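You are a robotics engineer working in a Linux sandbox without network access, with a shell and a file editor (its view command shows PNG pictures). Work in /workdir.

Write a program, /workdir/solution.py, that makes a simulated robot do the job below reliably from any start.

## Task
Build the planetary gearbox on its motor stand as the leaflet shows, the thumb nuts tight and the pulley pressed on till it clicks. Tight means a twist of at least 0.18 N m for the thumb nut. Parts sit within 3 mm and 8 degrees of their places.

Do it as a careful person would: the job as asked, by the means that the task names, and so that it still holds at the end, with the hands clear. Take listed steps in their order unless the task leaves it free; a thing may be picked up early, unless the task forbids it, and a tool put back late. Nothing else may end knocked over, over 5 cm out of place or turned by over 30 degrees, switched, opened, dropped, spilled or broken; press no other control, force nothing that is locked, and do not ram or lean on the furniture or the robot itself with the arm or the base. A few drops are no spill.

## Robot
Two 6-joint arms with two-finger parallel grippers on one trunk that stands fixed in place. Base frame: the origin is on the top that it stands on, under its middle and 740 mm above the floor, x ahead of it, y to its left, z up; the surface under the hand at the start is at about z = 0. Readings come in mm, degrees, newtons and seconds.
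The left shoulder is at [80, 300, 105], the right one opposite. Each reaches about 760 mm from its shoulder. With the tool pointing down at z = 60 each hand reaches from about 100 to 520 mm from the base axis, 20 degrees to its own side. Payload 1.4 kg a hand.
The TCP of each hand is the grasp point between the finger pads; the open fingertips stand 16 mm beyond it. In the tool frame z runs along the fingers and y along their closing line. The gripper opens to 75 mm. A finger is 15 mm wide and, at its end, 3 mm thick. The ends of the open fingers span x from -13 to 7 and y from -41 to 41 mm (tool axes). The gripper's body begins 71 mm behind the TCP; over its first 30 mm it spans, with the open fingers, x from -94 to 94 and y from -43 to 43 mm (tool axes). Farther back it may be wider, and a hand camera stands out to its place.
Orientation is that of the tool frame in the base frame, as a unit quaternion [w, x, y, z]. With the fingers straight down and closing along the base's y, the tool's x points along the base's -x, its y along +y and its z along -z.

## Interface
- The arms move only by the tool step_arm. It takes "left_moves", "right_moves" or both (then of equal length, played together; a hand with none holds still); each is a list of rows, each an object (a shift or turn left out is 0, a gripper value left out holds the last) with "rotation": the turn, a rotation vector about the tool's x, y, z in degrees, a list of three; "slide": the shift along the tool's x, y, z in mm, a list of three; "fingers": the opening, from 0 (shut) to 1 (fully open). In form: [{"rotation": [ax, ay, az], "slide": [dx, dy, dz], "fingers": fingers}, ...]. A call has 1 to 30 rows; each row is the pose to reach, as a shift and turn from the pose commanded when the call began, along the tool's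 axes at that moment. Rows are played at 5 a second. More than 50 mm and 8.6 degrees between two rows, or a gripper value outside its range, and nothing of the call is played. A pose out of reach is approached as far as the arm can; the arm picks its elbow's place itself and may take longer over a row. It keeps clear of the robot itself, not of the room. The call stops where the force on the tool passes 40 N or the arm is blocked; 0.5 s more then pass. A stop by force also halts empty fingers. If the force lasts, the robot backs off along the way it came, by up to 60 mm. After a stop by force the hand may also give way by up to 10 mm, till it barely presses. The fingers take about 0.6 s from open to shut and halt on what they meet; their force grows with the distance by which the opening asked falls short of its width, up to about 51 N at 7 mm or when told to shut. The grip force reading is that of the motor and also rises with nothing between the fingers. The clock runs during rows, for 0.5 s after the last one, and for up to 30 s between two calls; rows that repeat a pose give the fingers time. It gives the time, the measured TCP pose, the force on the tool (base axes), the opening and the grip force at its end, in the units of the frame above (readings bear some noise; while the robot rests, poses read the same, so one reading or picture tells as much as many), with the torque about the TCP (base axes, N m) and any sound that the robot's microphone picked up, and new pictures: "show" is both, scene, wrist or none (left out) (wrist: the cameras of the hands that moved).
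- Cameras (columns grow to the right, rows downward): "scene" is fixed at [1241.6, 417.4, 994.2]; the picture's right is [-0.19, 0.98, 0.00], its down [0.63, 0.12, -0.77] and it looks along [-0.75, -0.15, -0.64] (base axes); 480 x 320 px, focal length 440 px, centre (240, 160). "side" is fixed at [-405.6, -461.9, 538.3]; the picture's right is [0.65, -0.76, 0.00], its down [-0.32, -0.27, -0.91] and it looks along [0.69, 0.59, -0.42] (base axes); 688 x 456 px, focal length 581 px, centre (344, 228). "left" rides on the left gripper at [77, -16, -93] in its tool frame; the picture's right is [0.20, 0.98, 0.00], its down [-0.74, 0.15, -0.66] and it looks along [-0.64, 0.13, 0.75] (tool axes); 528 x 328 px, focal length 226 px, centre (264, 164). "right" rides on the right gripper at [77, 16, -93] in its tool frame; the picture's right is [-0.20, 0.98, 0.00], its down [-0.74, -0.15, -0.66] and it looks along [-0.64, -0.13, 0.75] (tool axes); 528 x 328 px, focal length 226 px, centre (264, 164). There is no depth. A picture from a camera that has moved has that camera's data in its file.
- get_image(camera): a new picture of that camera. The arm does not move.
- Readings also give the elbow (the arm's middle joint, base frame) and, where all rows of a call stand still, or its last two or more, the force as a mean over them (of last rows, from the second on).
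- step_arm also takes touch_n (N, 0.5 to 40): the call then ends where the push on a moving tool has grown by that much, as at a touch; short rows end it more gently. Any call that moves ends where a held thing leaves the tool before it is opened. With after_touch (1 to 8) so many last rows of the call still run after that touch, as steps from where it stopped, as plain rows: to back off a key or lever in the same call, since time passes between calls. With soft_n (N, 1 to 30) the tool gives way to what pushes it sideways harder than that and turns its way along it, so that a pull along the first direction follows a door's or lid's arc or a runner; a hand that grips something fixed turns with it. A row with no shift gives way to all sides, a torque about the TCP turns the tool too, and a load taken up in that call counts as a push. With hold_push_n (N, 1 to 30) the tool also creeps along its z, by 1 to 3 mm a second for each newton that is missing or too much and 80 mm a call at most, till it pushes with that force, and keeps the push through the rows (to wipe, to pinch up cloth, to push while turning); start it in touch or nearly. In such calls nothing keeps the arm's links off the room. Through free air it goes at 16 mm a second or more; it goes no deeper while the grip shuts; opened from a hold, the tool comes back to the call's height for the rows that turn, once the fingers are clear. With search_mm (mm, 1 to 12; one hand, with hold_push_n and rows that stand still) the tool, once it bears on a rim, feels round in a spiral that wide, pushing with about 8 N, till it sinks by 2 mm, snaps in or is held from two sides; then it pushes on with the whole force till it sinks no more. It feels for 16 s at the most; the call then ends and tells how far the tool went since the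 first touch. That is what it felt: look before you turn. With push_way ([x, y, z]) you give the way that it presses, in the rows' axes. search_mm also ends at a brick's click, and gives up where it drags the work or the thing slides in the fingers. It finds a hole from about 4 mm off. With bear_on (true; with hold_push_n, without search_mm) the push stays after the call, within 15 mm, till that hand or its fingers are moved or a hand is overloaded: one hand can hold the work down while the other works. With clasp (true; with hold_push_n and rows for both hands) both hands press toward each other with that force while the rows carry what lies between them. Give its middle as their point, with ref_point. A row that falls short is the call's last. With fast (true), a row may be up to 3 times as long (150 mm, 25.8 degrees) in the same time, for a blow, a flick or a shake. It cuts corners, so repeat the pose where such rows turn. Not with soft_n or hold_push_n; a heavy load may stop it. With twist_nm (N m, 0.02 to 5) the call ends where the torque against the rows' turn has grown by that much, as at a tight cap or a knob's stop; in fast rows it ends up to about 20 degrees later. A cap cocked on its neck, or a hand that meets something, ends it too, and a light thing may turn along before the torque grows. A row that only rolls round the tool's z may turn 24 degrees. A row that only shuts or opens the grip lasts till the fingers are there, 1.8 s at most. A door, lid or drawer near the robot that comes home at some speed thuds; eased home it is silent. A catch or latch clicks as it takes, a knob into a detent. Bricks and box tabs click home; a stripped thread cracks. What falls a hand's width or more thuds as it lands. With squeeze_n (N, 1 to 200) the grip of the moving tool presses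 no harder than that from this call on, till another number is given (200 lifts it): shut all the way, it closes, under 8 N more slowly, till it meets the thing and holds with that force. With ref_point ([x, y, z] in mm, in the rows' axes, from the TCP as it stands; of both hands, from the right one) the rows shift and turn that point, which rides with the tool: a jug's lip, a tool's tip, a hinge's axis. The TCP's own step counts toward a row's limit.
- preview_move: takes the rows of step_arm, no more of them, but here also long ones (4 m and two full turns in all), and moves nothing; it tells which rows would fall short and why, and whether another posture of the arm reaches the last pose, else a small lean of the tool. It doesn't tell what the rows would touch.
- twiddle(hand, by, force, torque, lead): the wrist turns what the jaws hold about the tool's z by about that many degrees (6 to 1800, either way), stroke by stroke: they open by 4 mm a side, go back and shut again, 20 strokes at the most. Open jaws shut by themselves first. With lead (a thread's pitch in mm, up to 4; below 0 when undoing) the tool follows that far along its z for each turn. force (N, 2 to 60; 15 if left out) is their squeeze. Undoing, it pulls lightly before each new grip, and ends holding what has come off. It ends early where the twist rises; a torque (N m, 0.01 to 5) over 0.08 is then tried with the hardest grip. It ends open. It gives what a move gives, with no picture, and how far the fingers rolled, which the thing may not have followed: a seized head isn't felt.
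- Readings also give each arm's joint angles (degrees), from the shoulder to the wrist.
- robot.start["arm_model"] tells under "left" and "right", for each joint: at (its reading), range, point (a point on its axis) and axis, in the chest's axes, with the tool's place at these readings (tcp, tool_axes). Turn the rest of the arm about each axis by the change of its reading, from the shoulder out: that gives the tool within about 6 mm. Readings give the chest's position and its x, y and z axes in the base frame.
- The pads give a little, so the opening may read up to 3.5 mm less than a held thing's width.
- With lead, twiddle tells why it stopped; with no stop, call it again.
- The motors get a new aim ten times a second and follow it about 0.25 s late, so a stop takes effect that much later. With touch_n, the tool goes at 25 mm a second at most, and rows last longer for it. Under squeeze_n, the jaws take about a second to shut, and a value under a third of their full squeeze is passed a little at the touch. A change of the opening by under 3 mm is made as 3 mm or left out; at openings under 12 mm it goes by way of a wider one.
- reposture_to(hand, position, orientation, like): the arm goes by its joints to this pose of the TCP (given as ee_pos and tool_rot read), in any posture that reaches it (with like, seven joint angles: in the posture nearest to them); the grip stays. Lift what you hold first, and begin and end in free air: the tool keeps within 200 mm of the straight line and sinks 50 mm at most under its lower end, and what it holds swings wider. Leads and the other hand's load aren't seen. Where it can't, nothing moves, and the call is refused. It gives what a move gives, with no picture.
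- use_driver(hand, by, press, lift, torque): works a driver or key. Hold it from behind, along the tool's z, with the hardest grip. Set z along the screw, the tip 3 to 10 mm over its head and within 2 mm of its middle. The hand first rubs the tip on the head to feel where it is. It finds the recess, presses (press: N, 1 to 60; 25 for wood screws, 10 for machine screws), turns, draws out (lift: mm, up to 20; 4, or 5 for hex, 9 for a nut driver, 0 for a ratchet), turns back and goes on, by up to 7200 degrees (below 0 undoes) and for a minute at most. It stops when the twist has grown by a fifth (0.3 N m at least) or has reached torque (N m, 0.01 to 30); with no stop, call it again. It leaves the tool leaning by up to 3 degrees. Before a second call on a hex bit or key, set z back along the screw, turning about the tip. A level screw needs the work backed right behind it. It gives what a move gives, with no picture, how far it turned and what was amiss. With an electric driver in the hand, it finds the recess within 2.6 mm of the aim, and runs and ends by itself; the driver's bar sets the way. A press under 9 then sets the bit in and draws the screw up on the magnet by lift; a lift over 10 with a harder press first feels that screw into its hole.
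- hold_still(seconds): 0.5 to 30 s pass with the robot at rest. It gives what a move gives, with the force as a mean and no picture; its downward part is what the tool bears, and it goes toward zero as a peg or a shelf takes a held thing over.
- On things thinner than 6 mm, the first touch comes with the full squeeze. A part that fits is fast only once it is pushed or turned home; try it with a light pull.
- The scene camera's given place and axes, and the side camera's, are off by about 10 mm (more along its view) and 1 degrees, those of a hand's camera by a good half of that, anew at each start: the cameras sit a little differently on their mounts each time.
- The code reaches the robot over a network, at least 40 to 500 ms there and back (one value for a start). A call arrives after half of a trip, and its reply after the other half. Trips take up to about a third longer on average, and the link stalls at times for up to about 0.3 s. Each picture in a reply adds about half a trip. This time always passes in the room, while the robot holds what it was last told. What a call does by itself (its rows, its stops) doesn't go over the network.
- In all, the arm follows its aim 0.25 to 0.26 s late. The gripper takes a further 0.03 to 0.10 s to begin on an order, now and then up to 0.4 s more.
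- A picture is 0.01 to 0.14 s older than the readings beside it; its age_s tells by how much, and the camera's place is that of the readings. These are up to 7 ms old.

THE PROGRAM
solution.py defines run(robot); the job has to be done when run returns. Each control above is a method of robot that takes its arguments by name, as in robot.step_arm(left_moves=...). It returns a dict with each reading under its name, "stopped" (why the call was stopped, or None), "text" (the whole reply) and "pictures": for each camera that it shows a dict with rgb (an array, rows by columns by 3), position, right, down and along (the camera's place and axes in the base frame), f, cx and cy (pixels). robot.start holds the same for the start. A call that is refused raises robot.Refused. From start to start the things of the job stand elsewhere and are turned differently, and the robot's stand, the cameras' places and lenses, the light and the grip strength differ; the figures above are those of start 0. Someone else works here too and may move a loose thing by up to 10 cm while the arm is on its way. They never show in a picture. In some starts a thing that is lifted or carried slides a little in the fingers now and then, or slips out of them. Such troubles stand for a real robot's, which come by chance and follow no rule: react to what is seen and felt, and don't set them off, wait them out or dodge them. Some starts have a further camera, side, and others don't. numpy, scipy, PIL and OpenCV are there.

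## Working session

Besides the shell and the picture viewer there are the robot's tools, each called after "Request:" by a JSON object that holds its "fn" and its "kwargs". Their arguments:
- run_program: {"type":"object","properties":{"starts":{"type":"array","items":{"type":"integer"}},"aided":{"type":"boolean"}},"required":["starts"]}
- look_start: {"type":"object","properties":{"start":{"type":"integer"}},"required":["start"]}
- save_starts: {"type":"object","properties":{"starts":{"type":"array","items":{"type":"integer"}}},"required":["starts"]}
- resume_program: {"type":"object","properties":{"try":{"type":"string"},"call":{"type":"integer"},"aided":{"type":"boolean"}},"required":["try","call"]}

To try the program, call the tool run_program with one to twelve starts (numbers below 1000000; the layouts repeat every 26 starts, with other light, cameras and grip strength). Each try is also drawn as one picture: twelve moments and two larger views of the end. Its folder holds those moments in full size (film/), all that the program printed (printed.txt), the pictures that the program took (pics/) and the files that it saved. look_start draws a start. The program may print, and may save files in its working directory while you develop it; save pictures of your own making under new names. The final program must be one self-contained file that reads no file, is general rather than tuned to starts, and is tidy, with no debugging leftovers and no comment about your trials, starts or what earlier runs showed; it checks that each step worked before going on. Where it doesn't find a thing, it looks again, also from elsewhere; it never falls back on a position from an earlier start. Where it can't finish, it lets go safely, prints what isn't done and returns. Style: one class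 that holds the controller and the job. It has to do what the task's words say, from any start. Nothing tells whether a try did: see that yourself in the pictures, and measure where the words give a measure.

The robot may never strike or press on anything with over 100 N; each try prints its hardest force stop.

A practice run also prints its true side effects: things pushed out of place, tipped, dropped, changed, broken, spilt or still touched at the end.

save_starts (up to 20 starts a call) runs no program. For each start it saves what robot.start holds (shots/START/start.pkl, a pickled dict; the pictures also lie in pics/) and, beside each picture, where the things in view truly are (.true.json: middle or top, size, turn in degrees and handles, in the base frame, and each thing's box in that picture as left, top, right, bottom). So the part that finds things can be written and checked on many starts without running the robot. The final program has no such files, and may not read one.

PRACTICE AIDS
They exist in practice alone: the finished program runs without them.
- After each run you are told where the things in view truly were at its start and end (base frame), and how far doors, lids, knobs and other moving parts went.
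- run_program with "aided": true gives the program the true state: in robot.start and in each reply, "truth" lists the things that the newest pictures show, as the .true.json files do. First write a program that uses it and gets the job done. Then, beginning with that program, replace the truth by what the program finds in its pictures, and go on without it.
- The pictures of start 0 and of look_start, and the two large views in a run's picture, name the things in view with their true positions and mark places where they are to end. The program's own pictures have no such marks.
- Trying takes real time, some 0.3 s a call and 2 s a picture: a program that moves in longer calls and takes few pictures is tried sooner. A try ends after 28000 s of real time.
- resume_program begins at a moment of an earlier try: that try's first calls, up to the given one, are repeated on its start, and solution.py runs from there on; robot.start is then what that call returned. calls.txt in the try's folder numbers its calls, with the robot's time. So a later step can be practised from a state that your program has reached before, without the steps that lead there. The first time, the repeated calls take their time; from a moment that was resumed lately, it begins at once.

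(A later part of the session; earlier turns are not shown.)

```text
.0 y-59 t0) sun(0.3 0.8 61.0 y1 t0) plan(15.3 26.8 61.0 y14 t0) plan(14.3 26.7 84.0 y-15 t0) plan(-29.8 0.1 84.0 y-15 t0) ring(-0.1 0.7 80.0 y0 t0) gear(0.3 0.6 75.0 y-59 t0) carr(0.4 0.7 56.0 y-60 t0) plan(15.7 -25.6 61.0 y13 t0) plan(-29.8 0.1 61.0 y-15 t0) plan(15.7 -25.6 84.0 y14 t0) ring(-0.1 0.5 56.0 y0 t0) outp(0.2 0.5 98.0 y-58 t0) cove(0.3 -0.0 105.0 y-0 t0) bear(-0.7 0.6 110.0 y0 t0)
== 18 call 762 t=1556 real 5510 cpu 183
  grasp pulley right at [ 225. -288.] cost 8.8 tilt 15 direct False q [  5.   4. 125.  64.  89.  -5.]
    width 37.7 inhand [ 1.31 -0.25  0.04  0.09 -0.04 -0.05]
  grasp pulley left at [169.  10.] cost 1.1 tilt 10 direct True q [ 69.   9. 112.  47.  91.  13.]
    width 38.6 inhand [0.63 0.33 0.57 0.13 0.24 0.08]
   look 274 BAD ['planet 0.18 c1.00 s0 e0.4 x1.4']
   look 275 BAD ['planet 0.27 c1.00 s1 e0.4 x1.4']
    #795 line up [-0.84  0.19 16.48  0.2   0.31 -0.27] 
   look 276 BAD ['planet 0.16 c1.00 s1 e0.4 x1.4']
    #797 line up [ 0.15  0.4  17.1   0.36  0.2   0.16] 
    #798 sink 9.1 [-0.3  -0.95  9.49 -0.03  0.13 -0.08] 
    #799 sink 6.0 [ 0.55 -0.76  7.   -0.05  0.02  0.03] 
    #801 press [-0.7, -0.4, 15.4] [343.  140.8 137.3]  
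   #802 t=1638 step_arm {'heard': 'snap'}
    #802 press [-1.8, 1.1, 22.0] [343.4 141.4 135.8]  
   look 277 BAD ['planet 0.22 c1.00 s0 e0.3 x1.6', 'planet 0.21 c1.00 s0 e0.2 x1.4']
    #804 seen [ 0.41  0.18 -0.89  0.45 -0.27  2.02] 
   look 278 BAD ['planet 0.29 c1.00 s0 e0.3 x1.4']
    #808 free [ 0.49  0.28 -0.72  0.42 -0.03  1.77] 
  TRUE stand [346.72 141.58] 83.0 carr(0.3 0.6 79.0 y-59 t0) sun(0.3 0.8 61.0 y1 t0) plan(15.3 26.8 61.0 y14 t0) plan(15.3 26.8 84.0 y-15 t0) plan(-29.8 0.1 84.0 y-15 t0) ring(-0.1 0.7 80.0 y0 t0) gear(0.3 0.6 75.0 y-59 t0) carr(0.4 0.7 56.0 y-60 t0) plan(15.7 -25.6 61.0 y13 t0) plan(-29.8 0.1 61.0 y-15 t0) plan(15.7 -25.6 84.0 y13 t0) ring(-0.1 0.5 56.0 y0 t0) outp(0.3 0.6 98.0 y-59 t0) cove(0.3 -0.0 105.0 y-0 t0) bear(0.3 0.8 110.0 y0 t0)
== 19 call 808 t=1644 real 5782 cpu 190
The gearbox is built.
  TRUE stand [346.72 141.58] 83.0 carr(0.3 0.6 79.0 y-59 t0) sun(0.3 0.8 61.0 y1 t0) plan(15.3 26.8 61.0 y14 t0) plan(15.3 26.8 84.0 y-15 t0) plan(-29.8 0.1 84.0 y-15 t0) ring(-0.1 0.7 80.0 y0 t0) gear(0.3 0.6 75.0 y-59 t0) carr(0.4 0.7 56.0 y-60 t0) plan(15.7 -25.6 61.0 y13 t0) plan(-29.8 0.1 61.0 y-15 t0) plan(15.7 -25.6 84.0 y13 t0) ring(-0.1 0.5 56.0 y0 t0) outp(0.3 0.6 98.0 y-59 t0) cove(0.3 -0.0 105.0 y-0 t0) bear(0.3 0.8 110.0 y0 t0)
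END built 19 real 6058

start 35: the program ran to its end; ended at 1767 s after 844 calls; force stops 0; side effects: none; picture: runs/039_start35/film.png
truly, at the start (base frame, mm): gearbox motor stand middle [352.0, 188.0, 61.0], turned 178.0 degrees; planet carrier middle [481.0, 539.0, 12.0], turned 85.0 degrees; sun gear middle [332.0, -333.0, 7.0], turned -11.0 degrees; planet gear middle [202.0, 241.0, 7.0], turned 33.0 degrees; planet gear middle [478.0, -170.0, 7.0], turned 73.0 degrees; planet gear middle [175.0, -108.0, 7.0], turned -62.0 degrees; ring gear middle [425.0, 380.0, 12.0], turned -79.0 degrees; geared carrier plate middle [292.0, 670.0, 12.0], turned 94.0 degrees; planet carrier middle [372.0, 538.0, 12.0], turned 88.0 degrees; planet gear middle [482.0, 183.0, 7.0], turned 173.0 degrees; planet gear middle [137.0, 97.0, 7.0], turned 2.0 degrees; planet gear middle [362.0, -193.0, 7.0], turned -171.0 degrees; ring gear middle [273.0, 354.0, 12.0], turned 170.0 degrees; output plate middle [145.0, 520.0, 18.0], turned -157.0 degrees; gearbox cover middle [355.0, -44.0, 7.0], turned 166.0 degrees; ball bearing middle [482.0, -107.0, 5.0], turned -164.0 degrees
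truly, at the end (base frame, mm): gearbox motor stand middle [348.0, 187.0, 61.0], turned 172.0 degrees; planet carrier middle [329.0, 190.0, 91.0], turned 172.0 degrees; sun gear middle [337.0, 189.0, 68.0], turned 46.0 degrees; planet gear middle [357.0, 212.0, 68.0], turned 86.0 degrees; planet gear middle [355.0, 213.0, 91.0], turned 174.0 degrees; planet gear middle [348.0, 161.0, 68.0], turned -127.0 degrees; ring gear middle [343.0, 188.0, 93.0], turned 172.0 degrees; geared carrier plate middle [342.0, 195.0, 87.0], turned 50.0 degrees; planet carrier middle [342.0, 195.0, 68.0], turned 50.0 degrees; planet gear middle [307.0, 194.0, 91.0], turned -97.0 degrees; planet gear middle [308.0, 194.0, 68.0], turned -35.0 degrees; planet gear middle [348.0, 161.0, 91.0], turned -96.0 degrees; ring gear middle [343.0, 188.0, 68.0], turned 172.0 degrees; output plate middle [329.0, 190.0, 116.0], turned 172.0 degrees; gearbox cover middle [343.0, 188.0, 111.0], turned 172.0 degrees; thumb nut middle [395.0, 181.0, 117.0], turned 150.0 degrees
30.9] [338.6 193.6 128.5]  
    #806 press [0.4, 0.4, 33.7] [338.6 193.7 128.5]  
    #807 press [0.1, 0.4, 36.4] [338.5 193.7 128.4]  
    #810 pushed [-0.01  0.03 -0.01 -0.08  0.02  0.  ] true [ 0.16 -0.42  0.   -0.9 ]
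  TRUE stand [337.6  188.46] -8.0 carr(-0.2 0.2 79.0 y58 t0) sun(0.3 0.6 61.0 y-6 t0) plan(15.9 26.0 61.0 y-11 t0) plan(14.9 25.9 84.0 y-14 t0) plan(14.1 -25.7 61.0 y-14 t0) ring(-1.1 0.3 80.0 y0 t0) gear(-0.5 0.7 75.0 y58 t0) carr(-0.5 0.7 56.0 y58 t0) plan(-31.1 1.2 84.0 y-14 t0) plan(-30.1 1.4 61.0 y-12 t0) plan(13.1 -25.9 84.0 y-15 t0) ring(-1.1 0.3 56.0 y0 t0) outp(-1.2 0.2 98.0 y59 t0) cove(-1.1 0.3 105.0 y0 t0) bear(-0.7 0.4 110.0 y0 t0)
== 18 call 810 t=1701 real 6688 cpu 196
    #817 settle [-0.37 -0.47 -0.96 -0.44  0.24 -0.49] 
  grasp pulley left at [ 310. -172.] cost 5.2 tilt 20 direct True q [61. 60. 35. 70. 90.  4.]
    width 38.2 inhand [ 0.18  0.3   0.8  -0.08 -0.06  0.05]
    #826 line up [ 0.33  0.63 16.86  0.3   0.08 -0.38] 
    #828 line up [-0.13 -0.75 18.05 -0.09  0.22 -0.02] 
    #830 line up [ 1.05  0.87 17.17  0.36 -0.21  0.09] 
    #832 line up [ 0.46  0.66 17.76  0.05 -0.07 -0.04] 
    #833 sink 9.8 [-0.39 -1.38 11.75 -0.43 -0.15 -0.05] 
    #834 sink 6.0 [ 0.21 -0.06  6.71 -0.09 -0.04 -0.16] 
   #836 t=1755 step_arm {'heard': 'snap'}
    #836 press [0.1, -1.0, 16.6] [332.3 196.  131.5]  
    #838 seen [ 0.77 -0.37 -1.38  0.12 -0.08  0.04] 
   look 293 BAD ['planet 0.30 c1.00 s0 e0.2 x1.4']
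    #842 free [ 0.38 -0.12 -1.56 -0.28 -0.09 -0.17] 
  TRUE stand [337.6  188.46] -8.0 carr(-1.2 0.3 79.0 y-60 t0) sun(-0.7 0.4 61.0 y-6 t0) plan(15.9 26.0 61.0 y-11 t0) plan(13.8 26.7 84.0 y-13 t0) plan(14.1 -25.7 61.0 y-14 t0) ring(-1.1 0.3 80.0 y0 t0) gear(-0.5 0.7 75.0 y58 t0) carr(-0.5 0.7 56.0 y58 t0) plan(-31.1 1.2 84.0 y-14 t0) plan(-30.1 1.4 61.0 y-12 t0) plan(14.1 -25.7 84.0 y-13 t0) ring(-1.1 0.3 56.0 y0 t0) outp(-1.2 0.3 98.0 y-60 t0) cove(-1.1 0.3 105.0 y0 t0) bear(-1.8 1.3 110.0 y0 t0)
== 19 call 842 t=1762 real 6970 cpu 200
The gearbox is built.
  TRUE stand [337.6  188.46] -8.0 carr(-1.2 0.3 79.0 y-60 t0) sun(-0.7 0.4 61.0 y-6 t0) plan(15.9 26.0 61.0 y-11 t0) plan(13.8 26.7 84.0 y-13 t0) plan(14.1 -25.7 61.0 y-14 t0) ring(-1.1 0.3 80.0 y0 t0) gear(-0.5 0.7 75.0 y58 t0) carr(-0.5 0.7 56.0 y58 t0) plan(-31.1 1.2 84.0 y-14 t0) plan(-30.1 1.4 61.0 y-12 t0) plan(14.1 -25.7 84.0 y-13 t0) ring(-1.1 0.3 56.0 y0 t0) outp(-1.2 0.3 98.0 y-60 t0) cove(-1.1 0.3 105.0 y0 t0) bear(-1.8 1.3 110.0 y0 t0)
END built 19 real 7230

start 37: the program ran to its end; ended at 330 s after 89 calls; force stops 0; side effects: none; picture: runs/039_start37/film.png
truly, at the start (base frame, mm): gearbox motor stand middle [328.0, 76.0, 61.0], turned -60.0 degrees; planet carrier middle [323.0, 580.0, 12.0], turned -21.0 degrees; sun gear middle [203.0, -378.0, 7.0], turned 97.0 degrees; planet gear middle [235.0, -65.0, 7.0], turned -139.0 degrees; planet gear middle [187.0, -129.0, 7.0], turned -132.0 degrees; planet gear middle [353.0, -363.0, 7.0], turned -173.0 degrees; ring gear middle [381.0, 241.0, 12.0], turned -90.0 degrees; geared carrier plate middle [188.0, 311.0, 12.0], turned 170.0 degrees; planet carrier middle [289.0, 371.0, 12.0], turned 72.0 degrees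; planet gear middle [143.0, 23.0, 7.0], turned 29.0 degrees; planet gear middle [509.0, -43.0, 7.0], turned 69.0 degrees; planet gear middle [116.0, -181.0, 7.0], turned -52.0 degrees; ring gear middle [115.0, 138.0, 12.0], turned -10.0 degrees; output plate middle [187.0, 501.0, 18.0], turned -167.0 degrees; gearbox cover middle [475.0, -179.0, 7.0], turned 175.0 degrees; ball bearing middle [306.0, -74.0, 5.0], turned 154.0 degrees
truly, at the end (base frame, mm): gearbox motor stand middle [328.0, 76.0, 61.0], turned -60.0 degrees; planet carrier middle [323.0, 580.0, 12.0], turned -21.0 degrees; sun gear middle [210.0, 15.0, 7.0], turned 150.0 degrees; planet gear middle [235.0, -65.0, 7.0], turned -139.0 degrees; planet gear middle [187.0, -129.0, 7.0], turned -132.0 degrees; planet gear middle [353.0, -363.0, 7.0], turned -173.0 degrees; ring gear middle [381.0, 241.0, 12.0], turned -90.0 degrees; geared carrier plate middle [188.0, 311.0, 12.0], turned 170.0 degrees; planet carrier middle [337.0, 74.0, 68.0], turned 60.0 degrees; planet gear middle [143.0, 23.0, 7.0], turned 29.0 degrees; planet gear middle [509.0, -43.0, 7.0], turned 69.0 degrees; planet gear middle [116.0, -181.0, 7.0], turned -52.0 degrees; ring gear middle [115.0, 138.0, 12.0], turned -10.0 degrees; output plate middle [187.0, 501.0, 18.0], turned -167.0 degrees; gearbox cover middle [475.0, -179.0, 7.0], turned 175.0 degrees; ball bearing middle [306.0, -74.0, 5.0], turned 154.0 degrees
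7  6.    0.  ]
    #40 line up [-0.12  0.56  5.94  0.3  -0.11  0.12] true [-0.85  0.67  5.    0.  ]
    #41 sink -2.1 [-0.69 -0.37  0.67 -0.47  0.15 -0.12] 
    #42 sink -3.0 [ 0.08 -0.61  0.57 -0.42  0.05 -0.12] 
    #43 seen [ 0.58 -0.19  0.54 -0.46 -0.1  -0.18] true [0.52 0.3  0.   0.  ]
    #47 free [ 0.74 -0.09  0.41 -0.81 -0.48 -0.25] true [0.52 0.3  0.   0.  ]
  TRUE stand [333.25  66.91] 120.0 carr(0.5 -0.3 56.0 y-60 t0)
== 01 call 47 t=126 real 82 cpu 19
  TRUE stand [333.25  66.91] 120.0 carr(0.5 -0.3 56.0 y-60 t0)
== fail1 call 51 t=137 real 89 cpu 21
Step 2 (sun): the sun is not where it was seen.
  grasp sun right at [ 126. -403.] cost 2.8 tilt 10 direct True q [-52. -35. 147.  58.  82. -47.]
    width 32.6 inhand [-0.08 -0.11  0.83 -0.    0.35  0.16]
  TRUE stand [333.25  66.91] 120.0 carr(0.5 -0.3 56.0 y-60 t0)
== fail2 call 63 t=162 real 105 cpu 36
Step 2 (sun): no clear way was found for the right arm.
Step 2 (sun): no clear way was found for the right arm.
  TRUE stand [333.25  66.91] 120.0 carr(0.5 -0.3 56.0 y-60 t0)
== fail3 call 65 t=175 real 116 cpu 56
Step 2 (sun): no clear way was found for the right arm.
  TRUE stand [333.25  66.91] 120.0 carr(0.5 -0.3 56.0 y-60 t0)
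== fail4 call 67 t=197 real 135 cpu 68
Step 2 (sun): no clear way was found for the right arm.
Step 2 (sun): no clear way was found for the right arm.
  TRUE stand [333.25  66.91] 120.0 carr(0.5 -0.3 56.0 y-60 t0)
== fail5 call 69 t=210 real 147 cpu 89
Step 2 (sun): no clear way was found for the right arm.
  TRUE stand [333.25  66.91] 120.0 carr(0.5 -0.3 56.0 y-60 t0)
== fail6 call 71 t=234 real 166 cpu 100
Step 2 (sun): no clear way was found for the right arm.
Step 2 (sun): no clear way was found for the right arm.
  TRUE stand [333.25  66.91] 120.0 carr(0.5 -0.3 56.0 y-60 t0)
== fail7 call 73 t=247 real 176 cpu 120
Step 2 (sun): no clear way was found for the right arm.
  TRUE stand [333.25  66.91] 120.0 carr(0.5 -0.3 56.0 y-60 t0)
== fail8 call 75 t=269 real 195 cpu 132
Step 2 (sun): no clear way was found for the right arm.
Step 2 (sun): no clear way was found for the right arm.
  TRUE stand [333.25  66.91] 120.0 carr(0.5 -0.3 56.0 y-60 t0)
== end call 77 t=282 real 206 cpu 141
Drawing back: no clear way was found for the right arm.
Not done: sun, planet, planet, planet, ring, geared plate, carrier, planet, planet, planet, ring, output plate, cover, nut, nut, nut, bearing, pulley.
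  TRUE stand [333.25  66.91] 120.0 carr(0.5 -0.3 56.0 y-60 t0)
END built 1 real 485

start 50: the program ran to its end; ended at 1756 s after 833 calls; force stops 0; side effects: none; picture: runs/039_start50/film.png
truly, at the start (base frame, mm): gearbox motor stand middle [412.0, 86.0, 61.0], turned -89.0 degrees; planet carrier middle [215.0, 380.0, 12.0], turned -63.0 degrees; sun gear middle [152.0, -40.0, 7.0], turned 17.0 degrees; planet gear middle [130.0, -181.0, 7.0], turned -35.0 degrees; planet gear middle [244.0, -96.0, 7.0], turned 63.0 degrees; planet gear middle [331.0, -34.0, 7.0], turned 95.0 degrees; ring gear middle [473.0, 240.0, 12.0], turned 93.0 degrees; geared carrier plate middle [212.0, 506.0, 12.0], turned -146.0 degrees; planet carrier middle [342.0, 406.0, 12.0], turned -106.0 degrees; planet gear middle [575.0, 80.0, 7.0], turned -108.0 degrees; planet gear middle [94.0, -116.0, 7.0], turned -159.0 degrees; planet gear middle [272.0, -246.0, 7.0], turned -14.0 degrees; ring gear middle [243.0, 222.0, 12.0], turned 128.0 degrees; output plate middle [470.0, 457.0, 18.0], turned 68.0 degrees; gearbox cover middle [539.0, -204.0, 7.0], turned 72.0 degrees; ball bearing middle [597.0, -6.0, 5.0], turned -21.0 degrees
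truly, at the end (base frame, mm): gearbox motor stand middle [414.0, 97.0, 61.0], turned -99.0 degrees; planet carrier middle [406.0, 91.0, 68.0], turned 142.0 degrees; sun gear middle [412.0, 87.0, 68.0], turned 144.0 degrees; planet gear middle [439.0, 98.0, 91.0], turned 110.0 degrees; planet gear middle [440.0, 98.0, 68.0], turned 168.0 degrees; planet gear middle [408.0, 57.0, 68.0], turned 50.0 degrees; ring gear middle [406.0, 84.0, 93.0], turned 21.0 degrees; geared carrier plate middle [406.0, 91.0, 87.0], turned 142.0 degrees; planet carrier middle [406.0, 92.0, 91.0], turned 142.0 degrees; planet gear middle [388.0, 105.0, 91.0], turned -99.0 degrees; planet gear middle [389.0, 105.0, 68.0], turned 168.0 degrees; planet gear middle [408.0, 57.0, 91.0], turned 22.0 degrees; ring gear middle [407.0, 85.0, 68.0], turned 21.0 degrees; output plate middle [418.0, 90.0, 116.0], turned 22.0 degrees; gearbox cover middle [417.0, 83.0, 111.0], turned 141.0 degrees; ball bearing middle [412.0, 87.0, 114.0], turned -16.0 degrees
 ['planet 0.29 c1.00 s0 e0.2 x1.4']
    #797 press [-1.1, 0.7, 18.0] [413.1  86.  136.1]  
    #798 press [2.1, 0.0, 24.4] [411.8  84.4 132.3]  
    #799 press [1.0, -0.9, 31.5] [411.8  84.7 127.7]  
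    #800 press [1.2, -0.8, 33.4] [411.9  84.9 127.3]  
    #801 press [-0.7, 0.7, 35.8] [411.9  84.4 126.9]  
    #804 pushed [-0.12 -0.02 -0.38 -0.04 -0.1   0.  ] true [ 0.04 -0.1   0.    0.82]
  TRUE stand [412.36  86.63] 81.0 carr(-0.3 0.4 56.0 y-59 t0) sun(0.3 0.4 61.0 y3 t0) plan(15.6 -25.5 84.0 y14 t0) plan(15.6 -25.5 61.0 y12 t0) plan(-29.9 -0.3 61.0 y14 t0) ring(-0.3 0.2 80.0 y0 t0) gear(-0.3 0.4 75.0 y-59 t0) carr(-0.3 0.4 79.0 y-59 t0) plan(14.3 26.9 84.0 y15 t0) plan(14.5 25.9 61.0 y12 t0) plan(-29.9 -0.3 84.0 y-14 t0) ring(0.8 -0.6 56.0 y0 t0) outp(0.5 0.4 98.0 y-59 t0) cove(0.4 0.5 105.0 y-0 t0) bear(0.3 0.4 110.0 y0 t0)
== 18 call 804 t=1696 real 7217 cpu 183
  grasp pulley right at [ 372. -289.] cost 7.2 tilt 30 direct True q [  2.  -5. 133.  25.  91.   2.]
    width 38.9 inhand [ 0.38 -0.23  0.19 -0.09 -0.21  0.22]
   look 296 BAD ['planet 0.21 c1.00 s0 e0.2 x1.5']
    #819 line up [-1.61 -0.23 19.71  0.02  0.3  -3.67] 
    #821 line up [ 0.63  0.17 12.97  0.15  0.02 -0.26] 
    #822 sink 6.0 [ 1.56 -2.3   3.66 -0.45 -0.24 -0.11] 
    #824 press [-1.6, -1.5, 15.5] [409.3  72.3 129.7]  
   #825 t=1742 step_arm {'heard': 'snap'}
    #825 press [-3.2, -4.5, 19.7] [408.7  70.8 123.7]  
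    #827 seen [ 2.49 -2.84 -2.48 -0.28  0.09 -0.39] 
    #831 free [ 2.32 -2.56 -2.75 -0.61 -1.13 -0.81] 
  TRUE stand [412.36  86.63] 81.0 carr(-0.3 0.4 56.0 y-59 t0) sun(0.3 0.4 61.0 y3 t0) plan(15.4 -24.5 84.0 y14 t0) plan(15.6 -25.5 61.0 y12 t0) plan(-29.9 -0.3 61.0 y14 t0) ring(-0.3 0.2 80.0 y0 t0) gear(-0.3 0.4 75.0 y-59 t0) carr(0.7 0.6 79.0 y-59 t0) plan(14.3 26.9 84.0 y15 t0) plan(14.5 25.9 61.0 y12 t0) plan(-29.9 -0.3 84.0 y-14 t0) ring(0.8 -0.6 56.0 y0 t0) outp(0.3 1.4 98.0 y-59 t0) cove(0.4 0.5 105.0 y-0 t0) bear(0.3 0.4 110.0 y0 t0)
== 19 call 831 t=1750 real 7535 cpu 186
The gearbox is built.
  TRUE stand [412.36  86.63] 81.0 carr(-0.3 0.4 56.0 y-59 t0) sun(0.3 0.4 61.0 y3 t0) plan(15.4 -24.5 84.0 y14 t0) plan(15.6 -25.5 61.0 y12 t0) plan(-29.9 -0.3 61.0 y14 t0) ring(-0.3 0.2 80.0 y0 t0) gear(-0.3 0.4 75.0 y-59 t0) carr(0.7 0.6 79.0 y-59 t0) plan(14.3 26.9 84.0 y15 t0) plan(14.5 25.9 61.0 y12 t0) plan(-29.9 -0.3 84.0 y-14 t0) ring(0.8 -0.6 56.0 y0 t0) outp(0.3 1.4 98.0 y-59 t0) cove(0.4 0.5 105.0 y-0 t0) bear(0.3 0.4 110.0 y0 t0)
END built 19 real 7778

start 44: the program ran to its end; ended at 1904 s after 815 calls; force stops 0; side effects: none; picture: runs/039_start44/film.png
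truly, at the start (base frame, mm): gearbox motor stand middle [392.0, 111.0, 61.0], turned -89.0 degrees; planet carrier middle [327.0, 350.0, 12.0], turned -86.0 degrees; sun gear middle [488.0, -241.0, 7.0], turned 165.0 degrees; planet gear middle [238.0, 112.0, 7.0], turned -41.0 degrees; planet gear middle [163.0, 83.0, 7.0], turned 142.0 degrees; planet gear middle [612.0, -201.0, 7.0], turned 66.0 degrees; ring gear middle [455.0, 279.0, 12.0], turned -2.0 degrees; geared carrier plate middle [241.0, 452.0, 12.0], turned 48.0 degrees; planet carrier middle [463.0, 413.0, 12.0], turned 135.0 degrees; planet gear middle [325.0, -261.0, 7.0], turned 77.0 degrees; planet gear middle [551.0, -158.0, 7.0], turned -27.0 degrees; planet gear middle [471.0, -369.0, 7.0], turned -87.0 degrees; ring gear middle [216.0, 230.0, 12.0], turned 178.0 degrees; output plate middle [403.0, 555.0, 18.0], turned -159.0 degrees; gearbox cover middle [504.0, -47.0, 7.0], turned 17.0 degrees; ball bearing middle [326.0, -70.0, 5.0], turned 155.0 degrees
truly, at the end (base frame, mm): gearbox motor stand middle [389.0, 113.0, 61.0], turned -92.0 degrees; planet carrier middle [382.0, 106.0, 68.0], turned 149.0 degrees; sun gear middle [388.0, 102.0, 68.0], turned -91.0 degrees; planet gear middle [387.0, 72.0, 68.0], turned -152.0 degrees; planet gear middle [415.0, 117.0, 68.0], turned -124.0 degrees; planet gear middle [388.0, 72.0, 91.0], turned 180.0 degrees; ring gear middle [389.0, 108.0, 68.0], turned -92.0 degrees; geared carrier plate middle [395.0, 106.0, 87.0], turned 28.0 degrees; planet carrier middle [382.0, 106.0, 91.0], turned 149.0 degrees; planet gear middle [363.0, 118.0, 68.0], turned 89.0 degrees; planet gear middle [363.0, 118.0, 91.0], turned -32.0 degrees;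 planet gear middle [415.0, 117.0, 91.0], turned -33.0 degrees; ring gear middle [394.0, 99.0, 93.0], turned 148.0 degrees; output plate middle [388.0, 95.0, 116.0], turned -91.0 degrees; gearbox cover middle [383.0, 99.0, 111.0], turned 28.0 degrees; ball bearing middle [388.0, 103.0, 114.0], turned 168.0 degrees
 ['planet 0.29 c1.00 s0 e0.3 x1.4']
    #774 free [ 0.01  0.05  4.41 -1.28  1.43  0.07] true [-0.51  1.09  3.    0.61]
    #781 press [2.5, -0.4, 19.8] [391.4  92.3 136.7]  
    #782 press [-0.8, 2.0, 22.5] [390.9  92.  134.9]  
    #783 press [-0.2, -0.2, 27.7] [390.4  92.4 128.8]  
    #784 press [-0.4, 1.0, 31.2] [390.5  92.3 128.3]  
    #785 press [-3.2, 1.8, 32.3] [390.7  92.1 127.7]  
    #788 pushed [-0.    0.09 -0.25 -0.15 -0.24 -0.  ] true [-0.51  1.09  0.    0.58]
  TRUE stand [388.63 102.51] 88.0 carr(-0.4 0.2 56.0 y-59 t0) sun(-0.5 0.6 61.0 y1 t0) plan(-30.5 0.6 61.0 y-15 t0) plan(15.4 -25.8 61.0 y13 t0) plan(-30.5 -0.4 84.0 y-13 t0) ring(-1.0 -0.2 56.0 y0 t0) gear(-0.0 0.3 75.0 y-60 t0) carr(-0.4 0.2 79.0 y-59 t0) plan(14.6 26.2 61.0 y-14 t0) plan(14.6 26.2 84.0 y-15 t0) plan(15.4 -25.8 84.0 y14 t0) ring(-0.1 0.1 80.0 y-0 t0) outp(-0.0 0.5 98.0 y-59 t0) cove(-0.5 -0.1 105.0 y0 t0) bear(0.5 0.7 110.0 y0 t0)
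== 18 call 788 t=1842 real 7532 cpu 177
  grasp pulley right at [ 368. -160.] cost 8.6 tilt 30 direct True q [ 24.   1. 127.  22.  88.  -3.]
    width 37.8 inhand [ 1.09  0.44  0.89  0.1  -0.21  0.04]
    #803 line up [-0.02  0.01 14.41 -0.01  0.19 -0.18] 
    #804 sink 6.4 [ 0.51 -0.64  4.72 -0.22  0.02  0.27] 
    #805 sink 6.0 [ 0.53 -0.01  6.13 -0.03 -0.06 -0.07] 
   #807 t=1888 step_arm {'heard': 'snap'}
    #807 press [2.0, 3.9, 17.8] [382.6  98.8 141.1]  
    #809 seen [ 0.78  0.36 -1.4  -0.12  0.02  0.02] 
    #813 free [ 0.34  0.3  -1.15  0.2  -0.41  0.07] 
  TRUE stand [388.63 102.51] 88.0 carr(-0.4 0.2 56.0 y-59 t0) sun(-0.5 0.6 61.0 y1 t0) plan(-30.5 0.6 61.0 y-15 t0) plan(15.4 -25.8 61.0 y13 t0) plan(-30.5 -0.4 84.0 y-13 t0) ring(-1.0 -0.2 56.0 y0 t0) gear(-0.0 0.3 75.0 y-60 t0) carr(-0.4 0.2 79.0 y-59 t0) plan(14.6 26.2 61.0 y-14 t0) plan(14.6 26.2 84.0 y-15 t0) plan(15.4 -25.8 84.0 y14 t0) ring(-0.1 0.1 80.0 y-0 t0) outp(-0.0 0.5 98.0 y-59 t0) cove(-0.5 -0.1 105.0 y0 t0) bear(0.5 0.7 110.0 y0 t0)
== 19 call 813 t=1897 real 7886 cpu 181
The gearbox is built.
  TRUE stand [388.63 102.51] 88.0 carr(-0.4 0.2 56.0 y-59 t0) sun(-0.5 0.6 61.0 y1 t0) plan(-30.5 0.6 61.0 y-15 t0) plan(15.4 -25.8 61.0 y13 t0) plan(-30.5 -0.4 84.0 y-13 t0) ring(-1.0 -0.2 56.0 y0 t0) gear(-0.0 0.3 75.0 y-60 t0) carr(-0.4 0.2 79.0 y-59 t0) plan(14.6 26.2 61.0 y-14 t0) plan(14.6 26.2 84.0 y-15 t0) plan(15.4 -25.8 84.0 y14 t0) ring(-0.1 0.1 80.0 y-0 t0) outp(-0.0 0.5 98.0 y-59 t0) cove(-0.5 -0.1 105.0 y0 t0) bear(0.5 0.7 110.0 y0 t0)
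END built 19 real 8127
```

```bash
cd /workdir && ls && ls src dev runs | head -120 && wc -l src/*.py
```

```text
__pycache__
dev
layouts.py
pics
runs
shots
solution.py
src
src_032
src_036
src_037a
src_039
start0
view
dev:
__pycache__
base.py
body.py
bodyfit.py
chartpic.py
devjob.py
dims.json
draw.pkl
ed.py
errfit.py
errs.py
finger.npy
fitdims.py
fitfinger.py
gamma.py
gamma2.py
geo.pkl
geo2.pkl
geo3.pkl
hand.py
initgeo.py
kin.pkl
lib.py
make.sh
mock.py
models.py
nuts.py
pack.py
replay.py
sheet.py
showfit.py
stiff.py
sweeps.py
tail_full.py
tail_plain.py
tail_probe.py
tail_rake.py
tail_seek.py
tail_sq.py
vis.py

runs:
002_start1
004_start0
005_start1
006_start1
007_start1
007_start14
007_start2
008_start4
008_start5
009_start0
009_start16
009_start9
010_start4
010_start5
011_start4
011_start5
012_start0
012_start14
013_start1
013_start23
013_start3
013_start8
014_start0
014_start1
015_start1
016_start1
017_start1
018_start0
018_start1
019_start1
020_start1
021_start1
022_start1
023_start1
024_start1
025_start1
026_start1
027_start1
028_start1
029_start1
030_start1
031_start1
032_start0
032_start14
032_start16
032_start2
032_start24
032_start3
032_start6
032_start8
033_start0
033_start1
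033_start2
033_start5
034_start8
035_start8
036_start2605
036_start2610
036_start27
036_start29
036_start30
036_start33
036_start34
036_start39
036_start40
036_start45
036_start47
037_start12
037_start14
037_start16
037_start18
037_start22
037_start23
037_start24
037_start3
037_start4
037_start6
    94 src/a_head.py
   215 src/b_shapes.py
   144 src/c_hand.py
   170 src/d_vision.py
   151 src/e_filter.py
   295 src/f_see.py
   269 src/g_move.py
    70 src/h_find.py
   362 src/i_hand.py
   128 src/j_nut.py
   112 src/k_run.py
     3 src/z_tail.py
  2013 total
```

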